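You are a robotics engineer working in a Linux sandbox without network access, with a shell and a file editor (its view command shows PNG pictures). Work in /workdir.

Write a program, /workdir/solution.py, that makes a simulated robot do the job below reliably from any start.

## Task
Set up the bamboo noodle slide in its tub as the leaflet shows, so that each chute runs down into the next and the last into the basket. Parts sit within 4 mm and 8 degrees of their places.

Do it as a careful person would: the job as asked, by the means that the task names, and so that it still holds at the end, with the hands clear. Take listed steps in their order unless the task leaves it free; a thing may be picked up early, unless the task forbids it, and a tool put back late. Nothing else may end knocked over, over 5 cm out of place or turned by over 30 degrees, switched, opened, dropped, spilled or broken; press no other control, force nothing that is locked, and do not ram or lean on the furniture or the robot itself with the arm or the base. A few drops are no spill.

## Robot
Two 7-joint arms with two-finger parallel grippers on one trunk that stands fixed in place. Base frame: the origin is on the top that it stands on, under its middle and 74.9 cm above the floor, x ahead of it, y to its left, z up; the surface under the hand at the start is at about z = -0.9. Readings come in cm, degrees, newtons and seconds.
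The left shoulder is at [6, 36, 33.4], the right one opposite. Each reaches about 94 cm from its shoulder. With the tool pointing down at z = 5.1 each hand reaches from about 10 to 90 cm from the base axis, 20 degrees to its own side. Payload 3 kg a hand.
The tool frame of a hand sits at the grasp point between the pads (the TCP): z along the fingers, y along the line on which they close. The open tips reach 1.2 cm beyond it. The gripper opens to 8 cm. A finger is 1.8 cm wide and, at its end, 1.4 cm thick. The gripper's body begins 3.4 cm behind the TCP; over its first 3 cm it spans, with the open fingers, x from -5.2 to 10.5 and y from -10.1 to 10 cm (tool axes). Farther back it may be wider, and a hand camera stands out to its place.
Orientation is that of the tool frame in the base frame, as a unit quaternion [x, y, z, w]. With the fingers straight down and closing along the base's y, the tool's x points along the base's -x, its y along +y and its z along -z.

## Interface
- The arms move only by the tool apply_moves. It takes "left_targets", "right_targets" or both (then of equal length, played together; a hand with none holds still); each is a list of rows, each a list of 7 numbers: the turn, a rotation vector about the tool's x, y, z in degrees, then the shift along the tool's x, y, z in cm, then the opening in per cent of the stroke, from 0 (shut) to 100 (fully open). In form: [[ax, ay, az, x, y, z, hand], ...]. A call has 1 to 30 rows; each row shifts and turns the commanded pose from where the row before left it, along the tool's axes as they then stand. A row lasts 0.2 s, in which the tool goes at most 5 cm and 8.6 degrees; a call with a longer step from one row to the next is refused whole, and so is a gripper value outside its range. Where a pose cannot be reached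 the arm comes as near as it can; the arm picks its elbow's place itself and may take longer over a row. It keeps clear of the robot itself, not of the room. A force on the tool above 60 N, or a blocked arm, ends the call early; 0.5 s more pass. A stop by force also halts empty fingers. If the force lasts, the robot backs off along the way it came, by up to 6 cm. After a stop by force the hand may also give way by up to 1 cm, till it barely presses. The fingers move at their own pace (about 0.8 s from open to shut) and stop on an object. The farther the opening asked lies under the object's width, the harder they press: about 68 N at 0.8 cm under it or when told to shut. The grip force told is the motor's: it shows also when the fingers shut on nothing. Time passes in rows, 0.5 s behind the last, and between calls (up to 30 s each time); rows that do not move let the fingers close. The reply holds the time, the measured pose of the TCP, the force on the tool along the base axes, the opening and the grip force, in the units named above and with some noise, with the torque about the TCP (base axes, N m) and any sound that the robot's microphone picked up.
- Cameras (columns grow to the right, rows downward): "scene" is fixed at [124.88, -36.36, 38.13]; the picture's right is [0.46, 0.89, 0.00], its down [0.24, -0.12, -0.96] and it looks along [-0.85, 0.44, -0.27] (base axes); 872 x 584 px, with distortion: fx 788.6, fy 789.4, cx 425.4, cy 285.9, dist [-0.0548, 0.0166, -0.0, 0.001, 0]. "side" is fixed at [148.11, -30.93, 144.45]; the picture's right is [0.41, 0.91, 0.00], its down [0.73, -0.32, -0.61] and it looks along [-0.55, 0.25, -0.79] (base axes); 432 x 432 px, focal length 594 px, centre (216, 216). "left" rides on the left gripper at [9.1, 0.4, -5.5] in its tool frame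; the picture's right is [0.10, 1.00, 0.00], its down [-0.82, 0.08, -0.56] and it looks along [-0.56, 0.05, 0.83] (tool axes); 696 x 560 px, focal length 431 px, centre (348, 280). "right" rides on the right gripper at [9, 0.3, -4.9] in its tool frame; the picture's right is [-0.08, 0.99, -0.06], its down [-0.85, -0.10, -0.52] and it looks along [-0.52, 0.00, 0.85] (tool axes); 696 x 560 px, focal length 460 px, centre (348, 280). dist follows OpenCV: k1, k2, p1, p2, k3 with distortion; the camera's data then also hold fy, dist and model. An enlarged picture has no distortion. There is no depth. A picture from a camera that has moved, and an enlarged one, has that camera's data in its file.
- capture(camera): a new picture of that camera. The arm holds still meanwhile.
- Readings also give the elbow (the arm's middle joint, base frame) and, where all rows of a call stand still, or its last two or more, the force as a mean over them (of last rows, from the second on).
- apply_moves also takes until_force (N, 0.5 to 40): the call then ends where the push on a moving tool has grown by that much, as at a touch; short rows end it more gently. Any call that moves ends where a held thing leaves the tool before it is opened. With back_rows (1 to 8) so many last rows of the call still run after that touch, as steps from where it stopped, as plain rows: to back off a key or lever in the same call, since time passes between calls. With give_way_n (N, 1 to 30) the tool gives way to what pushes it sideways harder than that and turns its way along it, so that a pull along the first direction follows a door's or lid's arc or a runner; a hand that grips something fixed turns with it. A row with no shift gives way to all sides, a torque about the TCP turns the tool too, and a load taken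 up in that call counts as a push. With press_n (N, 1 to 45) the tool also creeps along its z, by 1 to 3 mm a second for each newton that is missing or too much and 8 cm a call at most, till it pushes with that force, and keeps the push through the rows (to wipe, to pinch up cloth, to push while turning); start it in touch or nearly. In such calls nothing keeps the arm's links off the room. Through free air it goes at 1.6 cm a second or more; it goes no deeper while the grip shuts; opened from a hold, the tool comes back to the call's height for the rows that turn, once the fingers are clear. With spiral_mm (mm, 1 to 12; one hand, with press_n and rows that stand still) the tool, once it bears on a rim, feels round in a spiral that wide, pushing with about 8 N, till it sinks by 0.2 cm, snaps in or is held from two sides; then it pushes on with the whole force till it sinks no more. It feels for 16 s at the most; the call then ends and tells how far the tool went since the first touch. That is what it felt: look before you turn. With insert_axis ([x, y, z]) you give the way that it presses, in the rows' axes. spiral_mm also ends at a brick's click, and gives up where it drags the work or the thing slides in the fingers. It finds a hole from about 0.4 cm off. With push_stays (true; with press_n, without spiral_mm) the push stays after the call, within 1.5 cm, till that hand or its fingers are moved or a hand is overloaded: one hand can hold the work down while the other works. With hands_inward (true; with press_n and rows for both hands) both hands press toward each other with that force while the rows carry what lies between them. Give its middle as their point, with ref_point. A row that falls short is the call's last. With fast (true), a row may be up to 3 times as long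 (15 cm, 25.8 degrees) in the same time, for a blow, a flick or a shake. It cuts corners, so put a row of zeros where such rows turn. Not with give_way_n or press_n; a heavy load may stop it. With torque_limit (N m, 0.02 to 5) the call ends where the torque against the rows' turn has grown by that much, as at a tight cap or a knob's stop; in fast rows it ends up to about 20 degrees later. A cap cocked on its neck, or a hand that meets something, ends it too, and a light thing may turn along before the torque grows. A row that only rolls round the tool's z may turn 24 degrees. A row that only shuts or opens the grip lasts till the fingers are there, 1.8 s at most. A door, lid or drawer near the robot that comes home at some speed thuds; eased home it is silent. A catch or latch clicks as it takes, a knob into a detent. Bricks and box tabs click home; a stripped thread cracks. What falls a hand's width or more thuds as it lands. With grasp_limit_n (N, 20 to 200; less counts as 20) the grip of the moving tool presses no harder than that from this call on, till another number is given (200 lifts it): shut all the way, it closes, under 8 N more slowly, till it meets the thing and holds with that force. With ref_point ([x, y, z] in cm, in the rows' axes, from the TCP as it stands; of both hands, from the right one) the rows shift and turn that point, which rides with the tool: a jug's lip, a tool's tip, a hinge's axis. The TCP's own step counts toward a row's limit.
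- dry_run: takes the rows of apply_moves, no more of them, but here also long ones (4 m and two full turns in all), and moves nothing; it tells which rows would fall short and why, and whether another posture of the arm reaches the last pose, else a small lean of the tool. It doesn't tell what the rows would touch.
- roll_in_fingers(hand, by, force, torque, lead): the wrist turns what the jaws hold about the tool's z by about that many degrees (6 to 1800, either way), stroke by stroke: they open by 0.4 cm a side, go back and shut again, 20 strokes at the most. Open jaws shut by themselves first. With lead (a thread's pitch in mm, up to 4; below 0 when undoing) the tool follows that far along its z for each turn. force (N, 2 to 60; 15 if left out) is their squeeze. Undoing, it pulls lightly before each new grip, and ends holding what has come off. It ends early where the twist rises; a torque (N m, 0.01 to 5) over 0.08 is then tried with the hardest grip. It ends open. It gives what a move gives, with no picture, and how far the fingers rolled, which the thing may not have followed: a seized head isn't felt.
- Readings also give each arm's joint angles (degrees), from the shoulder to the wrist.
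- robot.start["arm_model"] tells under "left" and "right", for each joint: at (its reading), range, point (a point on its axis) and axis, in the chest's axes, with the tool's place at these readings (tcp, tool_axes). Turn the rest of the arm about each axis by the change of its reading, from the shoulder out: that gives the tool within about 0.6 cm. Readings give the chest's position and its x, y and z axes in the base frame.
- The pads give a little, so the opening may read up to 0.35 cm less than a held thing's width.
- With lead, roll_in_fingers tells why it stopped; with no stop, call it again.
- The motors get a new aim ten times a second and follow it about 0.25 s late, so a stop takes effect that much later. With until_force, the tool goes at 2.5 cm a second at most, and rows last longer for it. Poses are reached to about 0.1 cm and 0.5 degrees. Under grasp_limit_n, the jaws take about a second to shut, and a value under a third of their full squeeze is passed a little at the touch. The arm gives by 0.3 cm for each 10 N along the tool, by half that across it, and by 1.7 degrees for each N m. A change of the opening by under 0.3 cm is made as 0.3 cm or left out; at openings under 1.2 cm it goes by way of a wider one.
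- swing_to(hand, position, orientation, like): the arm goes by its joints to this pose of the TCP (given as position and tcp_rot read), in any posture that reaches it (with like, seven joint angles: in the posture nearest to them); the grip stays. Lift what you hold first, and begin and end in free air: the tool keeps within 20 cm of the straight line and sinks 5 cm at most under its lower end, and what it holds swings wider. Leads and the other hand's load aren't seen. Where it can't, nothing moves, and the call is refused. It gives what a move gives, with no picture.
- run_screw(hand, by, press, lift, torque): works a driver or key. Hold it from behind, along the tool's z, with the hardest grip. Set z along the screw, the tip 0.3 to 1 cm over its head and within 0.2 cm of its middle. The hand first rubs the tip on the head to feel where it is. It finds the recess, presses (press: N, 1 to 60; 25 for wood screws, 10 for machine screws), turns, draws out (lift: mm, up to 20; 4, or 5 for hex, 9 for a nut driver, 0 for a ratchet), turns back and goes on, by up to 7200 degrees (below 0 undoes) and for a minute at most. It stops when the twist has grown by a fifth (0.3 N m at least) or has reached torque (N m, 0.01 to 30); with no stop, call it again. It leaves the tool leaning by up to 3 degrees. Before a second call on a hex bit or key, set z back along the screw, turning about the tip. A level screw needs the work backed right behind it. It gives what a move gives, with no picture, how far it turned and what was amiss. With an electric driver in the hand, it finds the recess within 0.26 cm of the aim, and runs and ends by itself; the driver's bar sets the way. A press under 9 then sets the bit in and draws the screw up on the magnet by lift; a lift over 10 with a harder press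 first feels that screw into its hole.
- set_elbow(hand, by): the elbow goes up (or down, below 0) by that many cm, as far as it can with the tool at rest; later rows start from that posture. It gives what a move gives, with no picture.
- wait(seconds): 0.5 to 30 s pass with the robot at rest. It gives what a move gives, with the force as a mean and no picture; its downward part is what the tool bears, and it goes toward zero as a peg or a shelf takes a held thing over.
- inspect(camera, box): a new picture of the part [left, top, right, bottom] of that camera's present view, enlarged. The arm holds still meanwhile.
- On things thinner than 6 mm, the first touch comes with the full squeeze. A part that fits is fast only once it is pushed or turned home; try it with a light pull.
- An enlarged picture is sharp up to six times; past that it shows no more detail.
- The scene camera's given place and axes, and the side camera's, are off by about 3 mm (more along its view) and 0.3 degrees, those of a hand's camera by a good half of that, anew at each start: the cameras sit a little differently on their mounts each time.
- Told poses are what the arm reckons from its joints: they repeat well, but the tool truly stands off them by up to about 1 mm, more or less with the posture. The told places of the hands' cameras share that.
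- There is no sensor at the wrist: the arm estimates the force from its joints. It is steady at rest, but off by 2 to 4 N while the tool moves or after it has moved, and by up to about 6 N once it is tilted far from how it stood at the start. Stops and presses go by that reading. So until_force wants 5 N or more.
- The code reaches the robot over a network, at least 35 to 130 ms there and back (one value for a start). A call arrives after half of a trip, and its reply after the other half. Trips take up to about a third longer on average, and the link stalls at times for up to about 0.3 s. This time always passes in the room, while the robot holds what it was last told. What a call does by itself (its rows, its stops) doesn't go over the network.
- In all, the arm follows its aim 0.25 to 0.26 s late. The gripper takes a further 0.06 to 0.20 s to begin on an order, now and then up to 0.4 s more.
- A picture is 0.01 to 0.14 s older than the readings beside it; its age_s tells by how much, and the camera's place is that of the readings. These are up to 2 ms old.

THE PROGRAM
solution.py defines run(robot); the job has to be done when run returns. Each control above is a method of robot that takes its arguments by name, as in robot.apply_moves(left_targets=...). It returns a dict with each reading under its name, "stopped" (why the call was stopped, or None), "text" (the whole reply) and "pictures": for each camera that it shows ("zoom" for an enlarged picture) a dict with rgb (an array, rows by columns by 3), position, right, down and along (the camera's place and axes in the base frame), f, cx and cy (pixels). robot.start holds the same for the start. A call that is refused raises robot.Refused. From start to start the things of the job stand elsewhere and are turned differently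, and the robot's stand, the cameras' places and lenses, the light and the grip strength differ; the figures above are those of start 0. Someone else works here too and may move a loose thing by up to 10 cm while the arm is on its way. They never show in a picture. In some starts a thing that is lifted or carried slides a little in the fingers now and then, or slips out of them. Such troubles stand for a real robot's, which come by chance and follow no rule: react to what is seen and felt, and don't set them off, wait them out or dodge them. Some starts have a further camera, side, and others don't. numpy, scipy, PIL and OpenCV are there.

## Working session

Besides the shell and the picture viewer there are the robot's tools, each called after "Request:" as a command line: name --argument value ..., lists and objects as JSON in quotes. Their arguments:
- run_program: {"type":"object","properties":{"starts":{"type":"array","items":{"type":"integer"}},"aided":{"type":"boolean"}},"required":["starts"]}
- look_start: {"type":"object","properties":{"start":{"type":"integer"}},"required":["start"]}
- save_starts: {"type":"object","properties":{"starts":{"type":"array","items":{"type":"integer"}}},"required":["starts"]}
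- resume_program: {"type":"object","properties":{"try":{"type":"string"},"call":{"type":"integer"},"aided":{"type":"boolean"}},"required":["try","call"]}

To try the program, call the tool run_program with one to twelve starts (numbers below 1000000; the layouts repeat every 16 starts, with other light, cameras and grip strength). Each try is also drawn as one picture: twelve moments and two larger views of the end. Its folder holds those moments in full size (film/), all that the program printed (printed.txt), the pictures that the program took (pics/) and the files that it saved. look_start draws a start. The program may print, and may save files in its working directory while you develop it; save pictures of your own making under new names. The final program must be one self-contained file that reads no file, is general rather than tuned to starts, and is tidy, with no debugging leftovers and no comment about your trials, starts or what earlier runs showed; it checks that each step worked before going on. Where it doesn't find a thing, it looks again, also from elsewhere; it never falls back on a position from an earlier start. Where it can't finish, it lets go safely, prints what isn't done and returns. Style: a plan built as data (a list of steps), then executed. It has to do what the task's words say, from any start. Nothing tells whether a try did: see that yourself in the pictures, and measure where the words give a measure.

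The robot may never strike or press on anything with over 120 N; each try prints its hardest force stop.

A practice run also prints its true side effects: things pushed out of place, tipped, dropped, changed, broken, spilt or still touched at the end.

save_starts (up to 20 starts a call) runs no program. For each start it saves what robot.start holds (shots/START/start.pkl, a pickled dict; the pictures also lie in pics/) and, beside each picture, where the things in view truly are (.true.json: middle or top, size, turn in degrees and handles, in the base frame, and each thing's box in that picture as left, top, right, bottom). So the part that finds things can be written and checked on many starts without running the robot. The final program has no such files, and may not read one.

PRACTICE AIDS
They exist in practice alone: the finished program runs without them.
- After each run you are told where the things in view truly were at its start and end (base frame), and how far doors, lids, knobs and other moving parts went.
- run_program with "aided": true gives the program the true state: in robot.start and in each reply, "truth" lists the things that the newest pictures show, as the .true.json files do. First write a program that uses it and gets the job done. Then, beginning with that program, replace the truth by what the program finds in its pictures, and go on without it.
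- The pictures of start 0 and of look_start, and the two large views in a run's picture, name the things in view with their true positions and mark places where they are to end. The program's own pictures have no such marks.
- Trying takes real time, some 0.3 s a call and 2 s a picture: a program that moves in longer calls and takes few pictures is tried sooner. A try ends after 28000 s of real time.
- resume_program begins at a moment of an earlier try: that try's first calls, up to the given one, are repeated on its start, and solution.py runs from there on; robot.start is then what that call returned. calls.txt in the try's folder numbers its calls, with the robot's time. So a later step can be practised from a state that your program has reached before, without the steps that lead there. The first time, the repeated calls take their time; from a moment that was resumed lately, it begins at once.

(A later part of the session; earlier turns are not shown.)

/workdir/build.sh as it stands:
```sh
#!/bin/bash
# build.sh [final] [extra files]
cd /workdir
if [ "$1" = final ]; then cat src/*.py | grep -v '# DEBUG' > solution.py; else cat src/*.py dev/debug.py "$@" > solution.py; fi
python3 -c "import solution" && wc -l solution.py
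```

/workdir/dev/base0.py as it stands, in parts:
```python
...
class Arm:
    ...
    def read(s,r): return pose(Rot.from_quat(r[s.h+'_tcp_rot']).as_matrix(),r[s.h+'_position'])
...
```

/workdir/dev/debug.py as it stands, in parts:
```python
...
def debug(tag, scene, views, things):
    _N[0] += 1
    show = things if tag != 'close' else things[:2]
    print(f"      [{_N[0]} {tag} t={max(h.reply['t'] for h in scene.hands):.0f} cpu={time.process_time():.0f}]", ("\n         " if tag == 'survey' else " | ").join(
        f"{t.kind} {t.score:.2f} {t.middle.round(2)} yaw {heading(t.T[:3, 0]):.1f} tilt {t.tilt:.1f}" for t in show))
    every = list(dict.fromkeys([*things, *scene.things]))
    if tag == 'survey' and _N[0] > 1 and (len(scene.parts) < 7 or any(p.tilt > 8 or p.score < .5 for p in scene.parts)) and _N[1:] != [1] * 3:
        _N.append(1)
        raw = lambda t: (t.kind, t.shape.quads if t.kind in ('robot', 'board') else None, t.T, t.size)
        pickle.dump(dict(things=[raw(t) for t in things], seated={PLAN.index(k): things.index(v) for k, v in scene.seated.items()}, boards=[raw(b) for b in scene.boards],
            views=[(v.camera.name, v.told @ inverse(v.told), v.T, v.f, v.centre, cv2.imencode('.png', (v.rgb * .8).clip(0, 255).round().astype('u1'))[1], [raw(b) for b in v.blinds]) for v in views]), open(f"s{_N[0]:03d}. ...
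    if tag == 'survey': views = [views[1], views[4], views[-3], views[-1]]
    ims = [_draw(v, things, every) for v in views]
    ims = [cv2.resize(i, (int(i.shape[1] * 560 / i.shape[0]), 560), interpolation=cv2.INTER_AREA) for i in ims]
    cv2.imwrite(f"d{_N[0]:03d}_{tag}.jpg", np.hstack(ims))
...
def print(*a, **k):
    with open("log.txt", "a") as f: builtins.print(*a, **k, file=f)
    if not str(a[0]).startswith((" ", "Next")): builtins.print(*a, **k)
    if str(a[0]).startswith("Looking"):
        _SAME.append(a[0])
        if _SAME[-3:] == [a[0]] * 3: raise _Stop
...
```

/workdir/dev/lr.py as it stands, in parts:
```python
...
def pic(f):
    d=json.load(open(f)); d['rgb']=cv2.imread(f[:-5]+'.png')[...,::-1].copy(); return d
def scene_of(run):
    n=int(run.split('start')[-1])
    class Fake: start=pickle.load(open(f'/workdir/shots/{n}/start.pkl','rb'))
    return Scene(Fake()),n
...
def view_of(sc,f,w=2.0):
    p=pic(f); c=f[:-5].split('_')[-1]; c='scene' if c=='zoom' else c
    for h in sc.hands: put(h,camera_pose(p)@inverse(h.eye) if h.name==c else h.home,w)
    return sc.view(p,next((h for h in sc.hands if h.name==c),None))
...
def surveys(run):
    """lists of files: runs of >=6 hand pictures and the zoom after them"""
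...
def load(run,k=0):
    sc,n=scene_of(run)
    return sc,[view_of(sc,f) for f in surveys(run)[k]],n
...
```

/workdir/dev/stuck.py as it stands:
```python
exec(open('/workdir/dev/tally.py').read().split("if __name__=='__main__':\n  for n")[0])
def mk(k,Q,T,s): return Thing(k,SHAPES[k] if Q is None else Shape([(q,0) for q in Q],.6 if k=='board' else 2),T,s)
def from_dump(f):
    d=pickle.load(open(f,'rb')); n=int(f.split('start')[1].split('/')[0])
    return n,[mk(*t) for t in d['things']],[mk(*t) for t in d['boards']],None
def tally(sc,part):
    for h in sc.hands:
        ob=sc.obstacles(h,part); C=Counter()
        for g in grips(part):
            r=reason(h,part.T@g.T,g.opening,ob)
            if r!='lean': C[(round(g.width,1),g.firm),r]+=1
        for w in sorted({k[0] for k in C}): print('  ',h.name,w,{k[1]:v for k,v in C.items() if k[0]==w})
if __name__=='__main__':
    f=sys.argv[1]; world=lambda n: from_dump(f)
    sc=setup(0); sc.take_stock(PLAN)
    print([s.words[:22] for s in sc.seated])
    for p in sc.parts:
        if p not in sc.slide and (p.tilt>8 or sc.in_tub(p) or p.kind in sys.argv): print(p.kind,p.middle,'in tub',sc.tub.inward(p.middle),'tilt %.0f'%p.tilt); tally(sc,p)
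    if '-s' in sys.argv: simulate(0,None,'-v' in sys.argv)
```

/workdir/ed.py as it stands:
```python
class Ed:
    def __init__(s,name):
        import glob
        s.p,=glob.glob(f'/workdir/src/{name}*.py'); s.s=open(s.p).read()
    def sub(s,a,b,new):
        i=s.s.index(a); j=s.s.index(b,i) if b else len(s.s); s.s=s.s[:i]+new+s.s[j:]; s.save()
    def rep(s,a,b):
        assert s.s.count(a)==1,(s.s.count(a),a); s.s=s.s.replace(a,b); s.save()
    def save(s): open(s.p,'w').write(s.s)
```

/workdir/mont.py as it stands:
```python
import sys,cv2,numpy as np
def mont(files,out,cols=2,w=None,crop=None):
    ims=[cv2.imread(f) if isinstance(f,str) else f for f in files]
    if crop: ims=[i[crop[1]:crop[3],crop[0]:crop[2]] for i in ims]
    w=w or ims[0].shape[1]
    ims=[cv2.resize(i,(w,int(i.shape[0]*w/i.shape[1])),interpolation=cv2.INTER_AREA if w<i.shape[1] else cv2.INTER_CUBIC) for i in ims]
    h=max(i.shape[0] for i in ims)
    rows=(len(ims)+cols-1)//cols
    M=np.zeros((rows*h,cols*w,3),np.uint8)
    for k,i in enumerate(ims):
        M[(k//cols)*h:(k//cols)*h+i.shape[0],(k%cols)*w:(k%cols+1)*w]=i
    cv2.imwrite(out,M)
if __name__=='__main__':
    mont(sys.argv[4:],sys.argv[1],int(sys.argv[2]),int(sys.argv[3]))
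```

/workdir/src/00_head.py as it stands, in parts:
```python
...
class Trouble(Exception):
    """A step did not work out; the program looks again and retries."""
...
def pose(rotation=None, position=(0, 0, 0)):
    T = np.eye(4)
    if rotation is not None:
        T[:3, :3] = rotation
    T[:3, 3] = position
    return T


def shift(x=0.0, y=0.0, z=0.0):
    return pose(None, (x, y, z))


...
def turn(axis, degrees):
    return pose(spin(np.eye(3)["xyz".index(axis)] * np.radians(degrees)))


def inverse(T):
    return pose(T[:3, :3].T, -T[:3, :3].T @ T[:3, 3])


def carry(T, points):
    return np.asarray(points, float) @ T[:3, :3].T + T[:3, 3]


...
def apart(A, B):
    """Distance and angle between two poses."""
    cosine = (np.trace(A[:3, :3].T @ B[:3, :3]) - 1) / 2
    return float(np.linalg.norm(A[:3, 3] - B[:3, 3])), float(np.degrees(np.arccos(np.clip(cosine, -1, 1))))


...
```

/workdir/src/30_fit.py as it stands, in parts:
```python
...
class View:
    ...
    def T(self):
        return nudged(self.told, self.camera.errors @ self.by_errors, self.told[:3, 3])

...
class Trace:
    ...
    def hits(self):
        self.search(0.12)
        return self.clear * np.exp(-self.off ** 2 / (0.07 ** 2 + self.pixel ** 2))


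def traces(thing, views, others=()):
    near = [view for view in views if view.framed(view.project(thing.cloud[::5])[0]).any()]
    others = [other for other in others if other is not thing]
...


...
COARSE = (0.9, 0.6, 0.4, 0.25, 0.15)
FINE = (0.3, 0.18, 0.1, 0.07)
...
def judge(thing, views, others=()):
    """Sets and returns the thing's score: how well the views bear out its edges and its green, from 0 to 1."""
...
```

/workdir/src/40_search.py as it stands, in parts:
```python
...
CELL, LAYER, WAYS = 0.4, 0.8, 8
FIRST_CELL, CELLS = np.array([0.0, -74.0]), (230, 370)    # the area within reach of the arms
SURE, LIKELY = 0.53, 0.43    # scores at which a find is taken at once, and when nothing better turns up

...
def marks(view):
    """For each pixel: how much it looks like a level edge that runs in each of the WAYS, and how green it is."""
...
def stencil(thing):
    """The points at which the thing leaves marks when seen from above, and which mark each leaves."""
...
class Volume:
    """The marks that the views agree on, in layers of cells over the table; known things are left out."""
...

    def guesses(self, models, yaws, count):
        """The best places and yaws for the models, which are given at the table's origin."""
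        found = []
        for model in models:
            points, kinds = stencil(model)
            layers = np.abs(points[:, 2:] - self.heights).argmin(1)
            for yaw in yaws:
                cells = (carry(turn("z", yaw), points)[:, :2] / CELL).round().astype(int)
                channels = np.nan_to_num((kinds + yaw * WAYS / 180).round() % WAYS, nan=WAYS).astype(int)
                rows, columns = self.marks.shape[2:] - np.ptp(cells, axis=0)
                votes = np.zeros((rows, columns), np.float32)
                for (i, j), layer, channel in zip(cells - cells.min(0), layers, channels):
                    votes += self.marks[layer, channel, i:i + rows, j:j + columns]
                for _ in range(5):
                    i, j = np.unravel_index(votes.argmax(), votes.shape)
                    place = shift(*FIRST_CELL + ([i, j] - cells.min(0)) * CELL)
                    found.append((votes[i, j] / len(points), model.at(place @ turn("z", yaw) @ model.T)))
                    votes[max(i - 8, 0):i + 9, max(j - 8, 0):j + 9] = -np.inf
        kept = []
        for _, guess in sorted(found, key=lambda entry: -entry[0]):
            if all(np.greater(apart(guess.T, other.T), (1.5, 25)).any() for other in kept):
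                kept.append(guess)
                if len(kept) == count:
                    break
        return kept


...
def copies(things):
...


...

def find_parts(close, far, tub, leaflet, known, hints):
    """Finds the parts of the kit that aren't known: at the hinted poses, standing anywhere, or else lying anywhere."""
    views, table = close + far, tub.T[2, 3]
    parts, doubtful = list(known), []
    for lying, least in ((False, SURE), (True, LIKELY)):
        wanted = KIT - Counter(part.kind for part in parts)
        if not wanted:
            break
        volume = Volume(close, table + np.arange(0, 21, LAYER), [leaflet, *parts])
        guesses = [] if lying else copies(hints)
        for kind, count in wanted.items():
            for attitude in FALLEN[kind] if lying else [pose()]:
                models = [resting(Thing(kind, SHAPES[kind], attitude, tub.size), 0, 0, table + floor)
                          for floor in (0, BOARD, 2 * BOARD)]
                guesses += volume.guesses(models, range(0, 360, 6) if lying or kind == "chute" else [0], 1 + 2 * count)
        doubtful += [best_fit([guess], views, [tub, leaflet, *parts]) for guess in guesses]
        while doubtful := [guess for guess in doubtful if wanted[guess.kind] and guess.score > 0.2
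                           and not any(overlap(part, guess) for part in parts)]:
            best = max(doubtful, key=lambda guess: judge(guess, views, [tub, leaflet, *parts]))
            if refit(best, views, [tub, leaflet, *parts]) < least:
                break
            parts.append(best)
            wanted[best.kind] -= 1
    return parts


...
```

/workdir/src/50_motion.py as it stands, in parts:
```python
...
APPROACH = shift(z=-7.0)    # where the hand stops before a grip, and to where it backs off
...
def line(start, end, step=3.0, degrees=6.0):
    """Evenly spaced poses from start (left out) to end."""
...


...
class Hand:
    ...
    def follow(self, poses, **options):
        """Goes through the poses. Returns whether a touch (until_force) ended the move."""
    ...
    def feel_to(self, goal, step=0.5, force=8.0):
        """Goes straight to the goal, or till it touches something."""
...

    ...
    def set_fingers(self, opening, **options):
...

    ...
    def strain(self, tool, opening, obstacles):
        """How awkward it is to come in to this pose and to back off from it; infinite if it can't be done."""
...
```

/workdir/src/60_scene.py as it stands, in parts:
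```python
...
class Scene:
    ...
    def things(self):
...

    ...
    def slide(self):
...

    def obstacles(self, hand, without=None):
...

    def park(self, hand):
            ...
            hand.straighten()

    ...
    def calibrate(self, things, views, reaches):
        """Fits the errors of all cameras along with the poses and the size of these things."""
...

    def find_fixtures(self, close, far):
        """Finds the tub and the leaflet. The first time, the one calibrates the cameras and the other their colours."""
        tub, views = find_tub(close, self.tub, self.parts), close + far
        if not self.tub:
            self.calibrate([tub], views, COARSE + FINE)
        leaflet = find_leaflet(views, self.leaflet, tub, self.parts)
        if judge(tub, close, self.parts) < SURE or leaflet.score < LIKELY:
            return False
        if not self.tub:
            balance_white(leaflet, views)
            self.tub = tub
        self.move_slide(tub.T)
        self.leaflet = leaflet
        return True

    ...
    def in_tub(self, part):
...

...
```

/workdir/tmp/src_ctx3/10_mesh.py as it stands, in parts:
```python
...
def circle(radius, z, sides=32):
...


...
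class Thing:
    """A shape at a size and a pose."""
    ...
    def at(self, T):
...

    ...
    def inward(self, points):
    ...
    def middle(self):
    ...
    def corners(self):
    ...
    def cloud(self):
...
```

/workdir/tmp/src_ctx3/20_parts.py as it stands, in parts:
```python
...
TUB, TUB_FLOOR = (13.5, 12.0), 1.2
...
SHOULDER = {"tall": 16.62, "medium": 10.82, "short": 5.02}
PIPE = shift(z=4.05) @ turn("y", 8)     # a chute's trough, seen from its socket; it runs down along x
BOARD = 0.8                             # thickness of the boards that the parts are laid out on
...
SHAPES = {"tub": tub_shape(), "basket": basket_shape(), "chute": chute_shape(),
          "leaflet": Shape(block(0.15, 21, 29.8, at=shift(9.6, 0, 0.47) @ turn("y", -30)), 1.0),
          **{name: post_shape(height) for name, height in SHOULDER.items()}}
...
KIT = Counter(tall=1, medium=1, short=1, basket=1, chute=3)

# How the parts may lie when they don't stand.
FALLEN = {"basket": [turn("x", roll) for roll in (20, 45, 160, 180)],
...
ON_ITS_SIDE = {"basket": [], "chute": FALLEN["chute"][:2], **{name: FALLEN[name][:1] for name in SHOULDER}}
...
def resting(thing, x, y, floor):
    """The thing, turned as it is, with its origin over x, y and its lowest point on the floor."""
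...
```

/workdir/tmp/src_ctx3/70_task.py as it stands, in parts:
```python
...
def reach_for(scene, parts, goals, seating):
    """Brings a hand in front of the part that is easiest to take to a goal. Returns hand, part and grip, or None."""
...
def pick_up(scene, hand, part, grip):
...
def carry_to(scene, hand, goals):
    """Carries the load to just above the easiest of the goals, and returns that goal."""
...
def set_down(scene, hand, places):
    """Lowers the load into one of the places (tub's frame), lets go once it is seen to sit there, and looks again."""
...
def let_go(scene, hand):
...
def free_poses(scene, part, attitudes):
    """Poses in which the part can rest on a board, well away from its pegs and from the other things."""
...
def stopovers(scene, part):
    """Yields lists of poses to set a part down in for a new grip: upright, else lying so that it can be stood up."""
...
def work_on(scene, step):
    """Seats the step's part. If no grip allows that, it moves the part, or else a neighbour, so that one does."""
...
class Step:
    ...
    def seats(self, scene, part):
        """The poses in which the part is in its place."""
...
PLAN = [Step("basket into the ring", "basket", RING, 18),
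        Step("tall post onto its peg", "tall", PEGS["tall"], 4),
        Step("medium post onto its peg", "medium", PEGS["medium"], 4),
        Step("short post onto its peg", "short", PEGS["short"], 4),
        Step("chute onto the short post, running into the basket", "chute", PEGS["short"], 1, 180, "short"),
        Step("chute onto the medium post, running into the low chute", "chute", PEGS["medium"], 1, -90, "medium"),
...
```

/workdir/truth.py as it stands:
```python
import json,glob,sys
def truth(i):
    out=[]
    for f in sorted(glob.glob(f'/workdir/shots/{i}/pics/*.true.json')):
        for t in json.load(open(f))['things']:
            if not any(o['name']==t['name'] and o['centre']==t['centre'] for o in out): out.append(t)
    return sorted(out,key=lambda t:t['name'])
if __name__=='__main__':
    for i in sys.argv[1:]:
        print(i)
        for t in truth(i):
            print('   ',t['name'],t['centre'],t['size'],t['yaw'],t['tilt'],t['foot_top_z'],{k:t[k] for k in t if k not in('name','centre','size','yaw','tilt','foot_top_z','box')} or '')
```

```bash
cd /workdir && cat > tmp/e5.py <<'EOF'
import sys; sys.path.insert(0,'/workdir')
from ed import Ed
e=Ed('70')
e.sub('# Where a part is offered','\n\n@dataclass','''# How a part is offered to its peg: as the peg is seen, then turned a little, then round about there.
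NUDGES = [turn("z", yaw) for yaw in (0, 0, 4, -4, 8, -8, 13, -13)] + [shift(*way) for way in circle(0.22, 0, 5)]
''')
e.rep('''0.25 < (hand.tool - tool)[2, 3] < 0.95:''','''0.25 < (hand.tool - tool)[2, 3] < 1.1 * hand.load.size:''')
e.rep('''    strains = [hand.strain(goal @ held, hand.grip.opening, obstacles) + apart(goal @ held, hand.aim)[1] / 200
               for goal in goals]''','''    strains = [hand.strain(tool, hand.grip.opening, obstacles) + np.dot(apart(tool, hand.aim), (1 / 25, 1 / 200))
               for tool in goals @ held]''')
e.sub('def free_poses','def stopovers','''def free_poses(scene, part, attitudes):
    """Poses in which the part can rest on a board or on the table between the things, with room all round."""
    table = scene.tub.T[2, 3]
    points = np.concatenate([thing.cloud for thing in scene.things + scene.boards if thing is not part])
    points, heights = points[:, :2], points[:, 2] - table
    anything, raised = cKDTree(points), cKDTree(points[heights > BOARD + 0.1])
    steps = cKDTree(points[(heights > 0.1) & (np.abs(heights - BOARD) > 0.1)])
    grid = FIRST_CELL + np.argwhere(np.ones(CELLS)[::5, ::5]) * 5 * CELL
    hull = cv2.convexHull(np.float32(points))
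    inside, room = np.array([cv2.pointPolygonTest(hull, tuple(spot), True) for spot in grid]), steps.query(grid)[0]
    merit = np.minimum(room, 11) + np.minimum(inside, 15) / 3 - np.linalg.norm(grid - part.middle[:2], axis=1) / 15
    grid, poses = grid[np.argsort(-merit)][(np.minimum(inside, room) > 4)[np.argsort(-merit)]], []
    for _ in range(min(4, len(grid))):
        spot, grid = grid[0], grid[np.argsort(np.linalg.norm(grid - grid[0], axis=1) < 12, kind="stable")]
        floor, taken = (table + BOARD, raised) if anything.query(spot)[0] < 1 else (table, anything)
        laid = [resting(part.at(turn("z", yaw) @ T), *spot, floor) for T in attitudes for yaw in range(0, 360, 30)]
        poses += [thing.T for thing in laid if taken.query(thing.cloud[::5, :2])[0].min() > 2]
    return poses


''')
e.sub('def work_on','# ------','''def work_on(scene, step):
    """Seats the step's part. If no grip allows that, it moves the part, or else what is in the way, so that one does.

    Parts that have fallen into the tub or beside it come first.
    """
    loose = [part for part in scene.parts if part not in scene.slide]
    strays = [part for part in loose if scene.in_tub(part, 7 * (part.tilt > 30))]
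    parts = strays or [part for part in loose if part.kind == step.kind]
    if not parts:
        raise Trouble("its part is not to be seen")
    in_the_way = [other for other in loose if other not in parts and np.linalg.norm(other.middle - parts[0].middle) < 18]
    in_the_way += scene.slide[1:][-1:] if strays else []
    options = itertools.chain(
        [([part for part in parts if part.kind == step.kind], step.seats(scene, parts[0]), True)],
        (([part], poses, False) for part in parts + in_the_way for poses in stopovers(scene, part)))
    for some, goals, seating in options:
        places = [inverse(scene.tub.T) @ goal for goal in goals]
        if goals and (found := reach_for(scene, some, goals, seating)):
            pick_up(scene, *found)
            set_down(scene, found[0], places)
            scene.park(found[0])
            return
    raise Trouble(f"no hand can get at the {parts[0].name}")


def withdraw(scene, hand):
    """Gets a hand clear after a mishap. What it still holds is first set down in a free spot."""
    hand.mishaps.append(hand.aim)
    if hand.load:
        hand.follow([hand.aim] * 5)    # fingers that have lost their hold shut meanwhile
    if hand.holding:
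        hand.feel_to(shift(z=3) @ hand.aim)
        try:
            carry_to(scene, hand, free_poses(scene, hand.carried, [pose(), *ON_ITS_SIDE[hand.load.kind]]))
        except Trouble as trouble:
            if not hand.holding:
                raise
            print(f"The {hand.load.name} is let down where it is: {trouble}.")
        hand.feel_to(shift(z=scene.tub.T[2, 3] - hand.carried.corners[:, 2].min()) @ hand.aim, force=6)
        let_go(scene, hand)
    elif hand.opening == 0 and hand.width > 0.1:
        hand.set_fingers(hand.width + 1)
    room = functools.partial(scene.obstacles(hand).hand_room, opening=hand.width)
    dropped, hand.load = hand.load, None
    if room(hand.aim) < 2 or dropped and hand.aim[2, 3] < 28:
        hand.feel_to(max(hand.aim @ APPROACH, shift(z=7) @ hand.aim, key=room), force=15)
    scene.park(hand)


''')
e.s=e.s.replace('hand.load.at(hand.tool @ hand.load.T)','hand.carried'); e.save()
e.rep('''    obstacles, held = scene.obstacles(hand), inverse(hand.load.T)
''','''    obstacles, held, goals = scene.obstacles(hand), inverse(hand.load.T), np.reshape(goals, (-1, 4, 4))
''')
e.rep('''    scene.parts.remove(part)
''','''    scene.parts.remove(part)
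    scene.seated = {step: seated for step, seated in scene.seated.items() if seated is not part}
''')
e=Ed('50')
e.rep('''        return self.opening == 0 and self.width > 0.1
''','''        return bool(self.load) and self.width > max(0.1, self.grip.width - 0.6)

    @property
    def carried(self):
        """The load as it stands in the room."""
        return self.load.at(self.tool @ self.load.T)
''')
e.rep('''its bracket, wrist.''','''its bracket, wrist, its pod.''')
e.rep('''[[-5.0, -5.0, -26.0], [5.0, 5.0, -10.0]]])''','''[[-5.0, -5.0, -26.0], [5.0, 5.0, -10.0]], [[2.0, -7.5, -19.5], [7.5, 7.5, -12.0]]])''')
e.rep('''for tool in line(a, b)]''','''for tool in line(a, b, 2.0 if self.load else 3.0)]''')
e=Ed('60')
e.rep('''    def in_tub(self, part):
        return np.all(np.abs(self.tub.inward(part.middle)[:2]) < TUB)''','''    def in_tub(self, part, margin=0.0):
        return np.all(np.abs(self.tub.inward(part.middle)[:2]) - margin < TUB)''')
e=Ed('40')
e.rep('''            if refit(best, views, [tub, leaflet, *parts]) < least:
                break
''','''            if best.kind == "chute":
                turn_to_wall(best, views, [tub, leaflet, *parts])
            if refit(best, views, [tub, leaflet, *parts]) < least:
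                break
''')
e=Ed('30')
e.rep('''def refit(''','''def turn_to_wall(chute, views, others):
    """Turns a chute end for end if its end wall and its socket match the views better that way."""
    def match(guess):
        refit(guess, views, others)
        return sum(np.sum(trace.hits() - 0.4) for trace in traces(guess, views, others))

    chute.T = max(chute.at(chute.T), chute.at(chute.T @ PIPE @ turn("z", 180) @ inverse(PIPE)), key=match).T


def refit(''')
EOF
python3 tmp/e5.py
cat > dev/t_resurvey.py <<'EOF'
"""replays all surveys of a run through the detector"""
exec(open('/workdir/dev/lr.py').read())
for run in sys.argv[1:]:
    sc,n=scene_of(run); S=surveys(run)
    for k,fs in enumerate(S):
        if len(fs)<11 or k>6: continue
        t=time.time(); views=[view_of(sc,f) for f in fs]; close,far=views[:-1],views[-1:]
        if abs(close[0].told[:3,3]-pic(S[0][0])['position']).max()>2: continue
        ok=sc.find_fixtures(close,far)
        sc.parts=find_parts(close,far,sc.tub,sc.leaflet,[],[])
        if k==0: sc.calibrate([sc.tub]+sc.parts,views,COARSE[1:]+FINE)
        def rev(p):
            if p.kind!='chute': return ''
            o=[x for x in sc.things if x is not p]; g=p.at(p.T@PIPE@turn('z',180)@inverse(PIPE)); refit(g,views,o)
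            m=lambda g:sum(np.sum(t.hits()-.4) for t in traces(g,views,o))
            return ' (%.0f/%.0f)'%(m(p),m(g))
        print(n,k,ok,'%.0fs'%(time.time()-t),'leaf %.2f'%sc.leaflet.score,' | '.join('%s %.2f%s%s'%(p.kind[:3],p.score,' tilt %.0f'%p.tilt if p.tilt>3 else '',rev(p)) for p in sc.parts),flush=True)
EOF
export OMP_NUM_THREADS=1 OPENBLAS_NUM_THREADS=1
(timeout 560 python3 dev/t_resurvey.py 011_start{44,34,37} > tmp/a.txt 2>&1 &
timeout 560 python3 dev/t_resurvey.py 011_start{40,45} > tmp/b.txt 2>&1 ; wait); cat tmp/a.txt tmp/b.txt
```

```text
44 0 True 38s leaf 0.76 chu 0.78 (958/764) | chu 0.74 (667/524) | chu 0.73 (670/549) | bas 0.67 | tal 0.66 | med 0.64 | sho 0.62
44 1 False 42s leaf 0.76 chu 0.78 (927/744) | chu 0.74 (650/501) | tal 0.72 | bas 0.73 | med 0.71 | chu 0.71 tilt 23 (700/534) | sho 0.51
44 2 True 37s leaf 0.73 chu 0.75 (1150/872) | chu 0.74 (661/511) | tal 0.71 | med 0.70 | bas 0.60
34 0 True 35s leaf 0.75 bas 0.74 | chu 0.73 (810/634) | tal 0.71 | chu 0.67 (703/563) | med 0.67 | sho 0.62 | chu 0.60 (804/617)
34 1 True 28s leaf 0.78 bas 0.76 | chu 0.72 (780/628) | tal 0.72 | med 0.67 | chu 0.67 (681/547) | sho 0.61 | chu 0.61 (777/586)
34 2 False 28s leaf 0.78 chu 0.73 (823/656) | tal 0.71 | chu 0.68 (692/558) | bas 0.67 | med 0.66 | sho 0.63 | chu 0.63 (743/574)
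34 3 True 37s leaf 0.79 tal 0.70 | chu 0.59 (718/546) | bas 0.58 | med 0.56 | chu 0.78 tilt 87 (612/397)
37 0 True 36s leaf 0.68 chu 0.78 (1085/845) | bas 0.72 | chu 0.71 (692/554) | chu 0.70 (759/602) | med 0.68 | tal 0.69 | sho 0.58
37 1 True 32s leaf 0.74 chu 0.77 (1036/811) | med 0.76 | tal 0.74 | bas 0.74 tilt 3 | chu 0.73 (704/558) | chu 0.72 (738/592) | sho 0.63
37 2 True 47s leaf 0.74 chu 0.74 (999/782) | bas 0.73 tilt 3 | tal 0.72 | chu 0.71 (683/543) | med 0.69 | chu 0.67 tilt 11 (848/657) | sho 0.52
40 0 True 40s leaf 0.52 tal 0.85 | med 0.80 | sho 0.74 | bas 0.72 | chu 0.71 (1098/866) | chu 0.69 (875/677) | chu 0.69 (1149/885)
40 1 True 34s leaf 0.73 sho 0.77 | tal 0.76 | bas 0.75 | chu 0.74 (1068/838) | chu 0.70 (835/645) | med 0.69 | chu 0.69 (1089/848)
40 2 True 39s leaf 0.74 tal 0.75 | bas 0.74 | chu 0.74 (1065/839) | chu 0.70 (830/641) | chu 0.69 (1076/823) | med 0.68 | sho 0.91 tilt 90
40 4 True 39s leaf 0.75 tal 0.76 | bas 0.75 | chu 0.74 (1077/856) | chu 0.72 (874/682) | chu 0.69 (1109/862) | med 0.69 | sho 0.93 tilt 90
40 6 True 35s leaf 0.74 tal 0.76 | bas 0.75 | chu 0.74 (1081/851) | chu 0.71 (863/664) | chu 0.70 (1098/847) | med 0.69 | sho 0.90 tilt 90
45 0 True 38s leaf 0.71 chu 0.75 (743/574) | chu 0.74 (708/548) | bas 0.71 | tal 0.70 | med 0.72 | sho 0.57 | chu 0.75 tilt 69 (496/361)
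45 1 False 43s leaf 0.71 tal 0.58 | chu 0.76 tilt 69 (511/353) | bas 0.53 | med 0.49
45 2 True 44s leaf 0.72 tal 0.59 | chu 0.76 tilt 69 (517/361) | bas 0.53 | med 0.49
```

```bash
cd /workdir && cat > tmp/e6.py <<'EOF'
import sys; sys.path.insert(0,'/workdir')
from ed import Ed
e=Ed('20')
e.sub("# How the parts may lie","ON_ITS_SIDE",'''# How the parts may stand, lie, or be lodged on other things.
STANDING = {kind: [pose()] for kind in KIT}
FALLEN = {"basket": [turn("x", roll) for roll in (20, 45, 160, 180)],
          "chute": [turn("x", roll) @ turn("y", -8) for roll in (76, -76, 180, 0, 35, -35, 125, -125)],
          **{name: [turn("y", pitch) for pitch in (90, 75, 105, 20)] for name in SHOULDER}}
LODGED = {**{kind: [turn("y", pitch) for pitch in range(0, 181, 18)] for kind in KIT},
          "chute": [turn("y", pitch) @ T for pitch in (0, 22, -22, 45, -45) for T in FALLEN["chute"]]}
''')
e=Ed('40')
e.rep("SURE, LIKELY = 0.53, 0.43 ","SURE, LIKELY = 0.5, 0.42 ")
e.sub("    def guesses(self","        kept = []",'''    def guesses(self, models, yaws, count, levels=1):
        """The best places and yaws for the models, which are given at the table's origin, up to levels layers high."""
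        found = []
        for model in models:
            points, kinds = stencil(model)
            layers = np.abs(points[:, 2:] - self.heights).argmin(1)
            for yaw in yaws:
                cells = (carry(turn("z", yaw), points)[:, :2] / CELL).round().astype(int)
                channels = np.nan_to_num((kinds + yaw * WAYS / 180).round() % WAYS, nan=WAYS).astype(int)
                rows, columns = self.marks.shape[2:] - np.ptp(cells, axis=0)
                votes = np.zeros((min(levels, len(self.heights) - layers.max()), rows, columns), np.float32)
                for (i, j), layer, channel in zip(cells - cells.min(0), layers, channels):
                    votes += self.marks[layer:layer + len(votes), channel, i:i + rows, j:j + columns]
                for _ in range(5):
                    level, i, j = np.unravel_index(votes.argmax(), votes.shape)
                    place = shift(*FIRST_CELL + ([i, j] - cells.min(0)) * CELL, level * LAYER)
                    found.append((votes[level, i, j] / len(points), model.at(place @ turn("z", yaw) @ model.T)))
                    votes[:, max(i - 8, 0):i + 9, max(j - 8, 0):j + 9] = -np.inf
''')
e.sub("def find_parts","        doubtful +=",'''def find_parts(close, far, tub, leaflet, known, hints):
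    """Finds the parts of the kit that aren't known: at the hinted poses or standing, else lying, else in any pose."""
    views, table = close + far, tub.T[2, 3]
    parts, doubtful = list(known), []
    for attitudes, levels, least in ((STANDING, 3, SURE), (FALLEN, 3, SURE), (LODGED, 14, LIKELY)):
        wanted = KIT - Counter(part.kind for part in parts)
        if not wanted:
            break
        volume = Volume(close, table + np.arange(0, 24, LAYER), [leaflet, *parts])
        guesses = copies(hints) if attitudes is STANDING else []
        for kind, count in wanted.items():
            for attitude in attitudes[kind]:
                model = resting(Thing(kind, SHAPES[kind], attitude, tub.size), 0, 0, table)
                yaws = range(0, 360, 6) if model.tilt > 1 or kind == "chute" else [0]
                guesses += volume.guesses([model], yaws, 1 + 2 * count, levels)
''')
e=Ed('60')
e.rep("if judge(tub, close, self.parts) < SURE or leaflet.score < LIKELY:","if min(judge(tub, close, self.parts), leaflet.score) < LIKELY:")
EOF
python3 tmp/e6.py
cat > dev/stress.py <<'EOF'

class _Proxy:
    def __init__(s, robot):
        s.r, s.n = robot, 0
        s.rng = np.random.default_rng(int(abs(sum(robot.start["pictures"]["scene"]["rgb"][::9, ::9].ravel().astype(int)))) + _SEED)
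        s.todo = set(s.rng.choice(7, 3, replace=False, p=_P).tolist()); s.pick = -1; s.armed = False
    def __getattr__(s, k): return getattr(s.r, k)
    def apply_moves(s, **k):
        key = "left_targets" if "left_targets" in k else "right_targets"; rows = k[key]
        if "grasp_limit_n" in k:
            s.armed = _STEP[0] in s.todo; s.todo.discard(_STEP[0])
            r = s.r.apply_moves(**k); s.w = r[key[:-7] + "gripper_width"]; return r
        if s.armed and len(k) == 1 and len(rows) > 9 and rows[0][6] == 0:
            if len(rows) == 30 and s.rng.random() < .3: return s.r.apply_moves(**k)
            s.armed = False
            n = int(s.rng.integers(3, len(rows) + 1)); rows = (rows + [[0] * 7] * 3)[:n + 2]
            rows = rows[:n - 1] + [r[:6] + [min(100, (s.w + 1.0) * 12.5)] for r in rows[n - 1:]]
            s.r.apply_moves(**{key: rows})
            r = s.r.apply_moves(**{key: [[0] * 7]}); r["stopped"] = f"TEST DROP in row {n}"
            return r
        return s.r.apply_moves(**k)
_STEP, _SEED, _P = [0], 0, [.1, .14, .14, .14, .16, .16, .16]
_work_on, _run2 = work_on, run
def work_on(scene, step):
    _STEP[0] = PLAN.index(step); _work_on(scene, step)
def run(robot): _run2(_Proxy(robot))
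SPARE_ROUNDS = 18
EOF
sed -i 's/_N\[1:\] != \[1\] \* 3/_N[1:] != [1] * 5/' dev/debug.py
export OMP_NUM_THREADS=1 OPENBLAS_NUM_THREADS=1
(timeout 570 python3 dev/sim.py 3 13 15 6 > tmp/a.txt 2>&1 &
(timeout 200 python3 dev/sim.py 14; timeout 300 python3 dev/stuck.py runs/011_start40/s018.pkl -s -v | tail -n +8)  > tmp/b.txt 2>&1 ; wait); cat tmp/a.txt tmp/b.txt; df -h . | tail -1
```

```text
3 OK 9 rows 1082 slack 11 cpu 14 noroute 0 trouble 0 r:b3.7 l:t3.4 l:m3.5 r:s4.1 l:c4.3 r:c4.4 l:c5.9
13 OK 9 rows 1395 slack 5 cpu 26 noroute 0 trouble 0 r:b3.5 l:t3.7 r:m3.6 r:s4.0 l:c3.8 l:c4.6 l:c13.4 l:c10.8 r:c3.2
15 OK 9 rows 1139 slack 7 cpu 16 noroute 0 trouble 0 r:b3.6 l:t3.2 r:m3.5 r:s7.0 r:s3.8 l:c6.3 l:c6.6 l:c3.6
6 OK 9 rows 1073 slack 24 cpu 11 noroute 0 trouble 0 r:b3.6 l:t3.3 l:m3.4 l:s4.4 l:c3.8 l:c4.0 r:c6.2
14 OK 9 rows 1371 slack 12 cpu 23 noroute 0 trouble 0 r:b3.2 r:t3.3 l:m3.3 r:s3.7 l:c3.9 l:c3.3 r:c9.3 r:c10.2 r:c3.1
   right (np.float64(6.0), False) {'room': 19, 'ok': 1}
0 FAIL 8 rows 796 slack 12 cpu 46 noroute 0 trouble 6 r:s13.8 r:s9.5 r:s4.1 r:c5.5 l:c3.3
Next: short post onto its peg.
   reach right short [53.   9.8  2.8] cost 13.8 grip 63 [-0.8  0.1  3. ] lean 1 open 7.0 STOPOVER
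   carry strain 3.1 rows 27 top 14
Next: short post onto its peg.
   reach right short [ 60.  -23.    2.4] cost 9.5 grip 562 [-0.2  0.   3.5] lean 45 open 5.8 STOPOVER
   carry strain 3.5 rows 31 top 15
Next: short post onto its peg.
   reach right short [ 60.  -26.    3.6] cost 4.1 grip 276 [-0.   0.   3.6] lean 0 open 5.8 
   carry strain 3.9 rows 29 top 15
Next: chute onto the short post, running into the basket.
   reach right chute [45.4 29.3  3.8] cost 5.5 grip 24 [-1.   0.   3.9] lean 8 open 6.2 
   carry strain 4.3 rows 46 top 16
Next: chute onto the medium post, running into the low chute.
   reach left chute [55.  34.3  3.8] cost 3.3 grip 238 [ 2.  -0.   3.5] lean 8 open 6.2 
   carry strain 2.9 rows 28 top 21
Next: chute onto the tall post, running into the middle chute.
Looking again: its part is not to be seen.
Next: chute onto the tall post, running into the middle chute.
Looking again: its part is not to be seen.
Next: chute onto the tall post, running into the middle chute.
Looking again: its part is not to be seen.
Next: chute onto the tall post, running into the middle chute.
Looking again: its part is not to be seen.
Next: chute onto the tall post, running into the middle chute.
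Looking again: its part is not to be seen.
Next: chute onto the tall post, running into the middle chute.
Looking again: its part is not to be seen.
Not done: chute onto the tall post, running into the middle chute
/dev/vda        252G  4.5G   77G   6% /
```

```bash
cd /workdir && ./build.sh dev/stress.py
```

```text
1677 solution.py
```

Request:
run_program --starts '[40,45,33,36,42,39]'

```text
start 40: the program ran to its end; ended at 768 s after 403 calls; force stops 0; side effects: none; picture: runs/013_start40/film.png
truly, at the start (base frame, cm): noodle tub middle [49.2, 1.2, 1.5], turned 112.0 degrees; catch basket middle [65.9, -23.0, 2.7], turned 23.0 degrees; short bamboo post middle [49.8, -39.5, 3.7], turned 8.0 degrees; bamboo chute middle [54.9, 34.2, 3.5], turned 122.0 degrees; medium bamboo post middle [50.4, -22.6, 6.5], turned 84.0 degrees; bamboo chute middle [45.3, 29.2, 3.5], turned 124.0 degrees; tall bamboo post middle [42.7, -26.5, 9.2], turned -61.0 degrees; bamboo chute middle [34.0, 27.4, 3.5], turned -158.0 degrees; noodle slide leaflet middle [22.3, -0.7, 13.3], turned 95.0 degrees; chute board middle [47.6, 29.8, 0.8], turned 122.0 degrees; bamboo post board middle [57.3, -27.6, 0.4], turned 121.0 degrees
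truly, at the end (base frame, cm): noodle tub middle [49.2, 1.2, 1.5], turned 112.0 degrees; catch basket middle [57.3, -3.3, 3.1], turned 82.0 degrees; short bamboo post middle [54.7, 5.5, 4.1], turned 112.0 degrees; bamboo chute middle [54.6, 5.6, 8.7], turned -68.0 degrees; medium bamboo post middle [44.7, 7.0, 6.9], turned -159.0 degrees; bamboo chute middle [48.3, 31.6, 2.8], turned 131.0 degrees; tall bamboo post middle [43.1, -2.8, 9.6], turned -67.0 degrees; bamboo chute middle [48.0, 24.4, 2.6], turned 122.0 degrees
Looking again: TEST DROP in row 25.
Looking again: no hand can get at the chute.
Looking again: no hand can get at the chute.
Looking again: no hand can get at the chute.
GAVE UP

start 45: the program ran to its end; ended at 1505 s after 711 calls; force stops 0; side effects: none; picture: runs/013_start45/film.png
truly, at the start (base frame, cm): noodle tub middle [43.0, 15.4, 0.8], turned 108.0 degrees; catch basket middle [57.5, -8.5, 2.0], turned -23.0 degrees; short bamboo post middle [59.2, -16.8, 3.2], turned -86.0 degrees; bamboo chute middle [52.6, 44.5, 3.0], turned 79.0 degrees; medium bamboo post middle [37.6, -8.5, 6.1], turned 150.0 degrees; bamboo chute middle [39.0, 47.5, 3.0], turned 93.0 degrees; tall bamboo post middle [37.7, -15.1, 9.0], turned 84.0 degrees; bamboo chute middle [24.0, 47.7, 1.4], turned 136.0 degrees; bamboo post board middle [48.4, -11.9, -0.4], turned 103.0 degrees; noodle slide leaflet middle [17.8, 4.5, 12.5], turned 105.0 degrees
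truly, at the end (base frame, cm): noodle tub middle [43.0, 15.5, 0.8], turned 108.0 degrees; catch basket middle [51.2, 9.9, 2.5], turned 35.0 degrees; short bamboo post middle [49.1, 19.6, 3.6], turned 18.0 degrees; bamboo chute middle [49.1, 19.7, 8.4], turned -72.0 degrees; medium bamboo post middle [38.7, 22.0, 6.6], turned -162.0 degrees; bamboo chute middle [38.6, 22.0, 14.3], turned 19.0 degrees; tall bamboo post middle [36.2, 11.7, 9.5], turned 108.0 degrees; bamboo chute middle [36.3, 11.6, 20.2], turned 107.0 degrees; chute board middle [40.7, 45.7, 0.0], turned 99.0 degrees
Looking again: TEST DROP in row 23.
Looking again: the chute is not between the fingers.
Looking again: TEST DROP in row 4.
Looking again: the chute is no longer where it was.
Looking again: the tall post is no longer where it was.
Looking again: the chute is not where it should be.
Looking again: stopped in row 9 (left hand): the held thing left the tool; the commanded pose is now the measured one.
The slide is set up.

start 33: the program ran to its end; ended at 1679 s after 927 calls; force stops 0; side effects: none; picture: runs/013_start33/film.png
truly, at the start (base frame, cm): noodle tub middle [50.4, 5.3, 1.4], turned 72.0 degrees; catch basket middle [60.0, -26.8, 2.6], turned -63.0 degrees; short bamboo post middle [52.1, -30.8, 3.7], turned -127.0 degrees; bamboo chute middle [66.9, 31.5, 3.5], turned -123.0 degrees; medium bamboo post middle [45.7, -16.0, 6.5], turned 98.0 degrees; bamboo chute middle [60.4, 35.7, 3.5], turned -123.0 degrees; tall bamboo post middle [38.8, -25.1, 9.2], turned -90.0 degrees; bamboo chute middle [36.0, 32.6, 2.7], turned -4.0 degrees; bamboo post board middle [49.2, -23.3, 0.3], turned 69.0 degrees; chute board middle [60.3, 35.6, 0.7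], turned 57.0 degrees
truly, at the end (base frame, cm): noodle tub middle [50.4, 5.3, 1.4], turned 72.0 degrees; catch basket middle [53.6, -3.3, 3.0], turned 54.0 degrees; short bamboo post middle [62.0, 28.0, 3.8], turned -108.0 degrees; bamboo chute middle [47.8, -22.0, 3.5], turned 12.0 degrees; medium bamboo post middle [50.0, 24.0, 5.7], turned 165.0 degrees; bamboo chute middle [54.1, -29.9, 3.5], turned -168.0 degrees; tall bamboo post middle [43.1, 6.2, 9.6], turned -107.0 degrees; bamboo chute middle [39.8, 23.5, 1.8], turned 90.0 degrees
Looking again: TEST DROP in row 28.
Looking again: TEST DROP in row 8.
Looking again: the chute is not where it should be.
Looking again: TEST DROP in row 15.
Not done: medium post onto its peg; short post onto its peg; chute onto the short post, running into the basket; chute onto the medium post, running into the low chute; chute onto the tall post, running into the middle chute

start 36: the program ran to its end; ended at 1324 s after 659 calls; force stops 0; side effects: none; picture: runs/013_start36/film.png
truly, at the start (base frame, cm): noodle tub middle [50.3, 16.0, 0.9], turned 87.0 degrees; catch basket middle [61.2, -8.1, 2.1], turned 50.0 degrees; short bamboo post middle [50.5, -20.3, 3.1], turned 180.0 degrees; bamboo chute middle [60.2, 42.0, 2.9], turned 84.0 degrees; medium bamboo post middle [44.3, -12.5, 6.0], turned -38.0 degrees; bamboo chute middle [52.3, 43.9, 2.9], turned -102.0 degrees; tall bamboo post middle [42.7, -17.4, 8.8], turned -113.0 degrees; bamboo chute middle [35.3, 41.5, 2.2], turned -16.0 degrees; bamboo post board middle [51.7, -13.9, -0.3], turned 87.0 degrees; chute board middle [52.3, 43.8, 0.1], turned 78.0 degrees
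truly, at the end (base frame, cm): noodle tub middle [50.4, 16.1, 0.9], turned 87.0 degrees; catch basket middle [55.8, 8.5, 2.5], turned 99.0 degrees; short bamboo post middle [57.2, 17.8, 3.6], turned 89.0 degrees; bamboo chute middle [48.6, 23.4, 13.8], turned -3.0 degrees; medium bamboo post middle [48.7, 23.4, 6.4], turned 178.0 degrees; bamboo chute middle [57.2, 17.9, 8.2], turned -93.0 degrees; tall bamboo post middle [43.0, 15.0, 9.2], turned -93.0 degrees; bamboo chute middle [43.0, 14.9, 19.4], turned 87.0 degrees
Looking again: the basket is not where it should be.
Looking again: TEST DROP in row 14.
Looking again: TEST DROP in row 3.
Looking again: the rows must be a list of 1 to 30 entries.
Looking again: the left hand fell short of its aim.
Looking again: stopped in row 16 (left hand): the held thing left the tool; the commanded pose is now the measured one.
The slide is set up.

start 42: the program ran to its end; ended at 1050 s after 524 calls; force stops 0; side effects: none; picture: runs/013_start42/film.png
truly, at the start (base frame, cm): noodle tub middle [49.1, -4.2, 1.1], turned 87.0 degrees; catch basket middle [55.8, -26.7, 2.4], turned 95.0 degrees; short bamboo post middle [45.7, -39.6, 3.5], turned 167.0 degrees; bamboo chute middle [64.4, 28.7, 3.3], turned 83.0 degrees; medium bamboo post middle [45.9, -31.9, 6.4], turned -156.0 degrees; bamboo chute middle [57.3, 22.8, 3.3], turned 93.0 degrees; tall bamboo post middle [34.3, -29.6, 9.3], turned 10.0 degrees; bamboo chute middle [46.0, 27.1, 3.3], turned 86.0 degrees; bamboo post board middle [46.4, -32.4, 0.0], turned 88.0 degrees; noodle slide leaflet middle [23.3, 6.2, 12.8], turned 80.0 degrees; chute board middle [57.3, 22.9, 0.4], turned 93.0 degrees
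truly, at the end (base frame, cm): noodle tub middle [49.1, -4.2, 1.1], turned 87.0 degrees; catch basket middle [54.7, -12.1, 2.8], turned -106.0 degrees; short bamboo post middle [56.2, -2.5, 3.9], turned -3.0 degrees; bamboo chute middle [56.3, -2.4, 8.6], turned -93.0 degrees; medium bamboo post middle [47.4, 3.3, 6.7], turned -93.0 degrees; bamboo chute middle [47.3, 3.4, 14.3], turned -3.0 degrees; tall bamboo post middle [41.6, -5.4, 9.6], turned -2.0 degrees; bamboo chute middle [41.6, -5.5, 20.1], turned 87.0 degrees
Looking again: TEST DROP in row 9.
Looking again: the short post is not where it should be.
Looking again: TEST DROP in row 26.
Looking again: TEST DROP in row 14.
The slide is set up.

start 39: the program ran to its end; ended at 1034 s after 484 calls; force stops 0; side effects: none; picture: runs/013_start39/film.png
truly, at the start (base frame, cm): noodle tub middle [50.8, 14.0, 1.1], turned 74.0 degrees; catch basket middle [57.6, -9.4, 2.3], turned 85.0 degrees; short bamboo post middle [49.5, -24.1, 3.5], turned -165.0 degrees; bamboo chute middle [64.7, 36.8, 3.2], turned -62.0 degrees; medium bamboo post middle [41.2, -18.4, 6.5], turned 115.0 degrees; bamboo chute middle [52.2, 41.3, 3.2], turned -100.0 degrees; tall bamboo post middle [45.2, -6.0, 9.5], turned -157.0 degrees; bamboo chute middle [40.4, 43.2, 2.4], turned 85.0 degrees; bamboo post board middle [53.3, -16.2, -0.2], turned 91.0 degrees; chute board middle [54.5, 41.1, 0.2], turned 68.0 degrees
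truly, at the end (base frame, cm): noodle tub middle [50.8, 14.0, 1.1], turned 74.0 degrees; catch basket middle [54.7, 4.7, 2.8], turned -37.0 degrees; short bamboo post middle [58.4, 14.1, 3.9], turned -106.0 degrees; bamboo chute middle [58.5, 14.2, 8.9], turned -106.0 degrees; medium bamboo post middle [50.9, 22.1, 7.0], turned -16.0 degrees; bamboo chute middle [50.8, 22.1, 14.9], turned -16.0 degrees; tall bamboo post middle [42.9, 14.6, 10.0], turned 164.0 degrees; bamboo chute middle [33.6, 26.9, 1.4], turned 91.0 degrees
Looking again: TEST DROP in row 18.
Looking again: TEST DROP in row 25.
Looking again: TEST DROP in row 19.
Looking again: no hand can get at the chute.
Looking again: no hand can get at the chute.
Looking again: no hand can get at the chute.
GAVE UP
```

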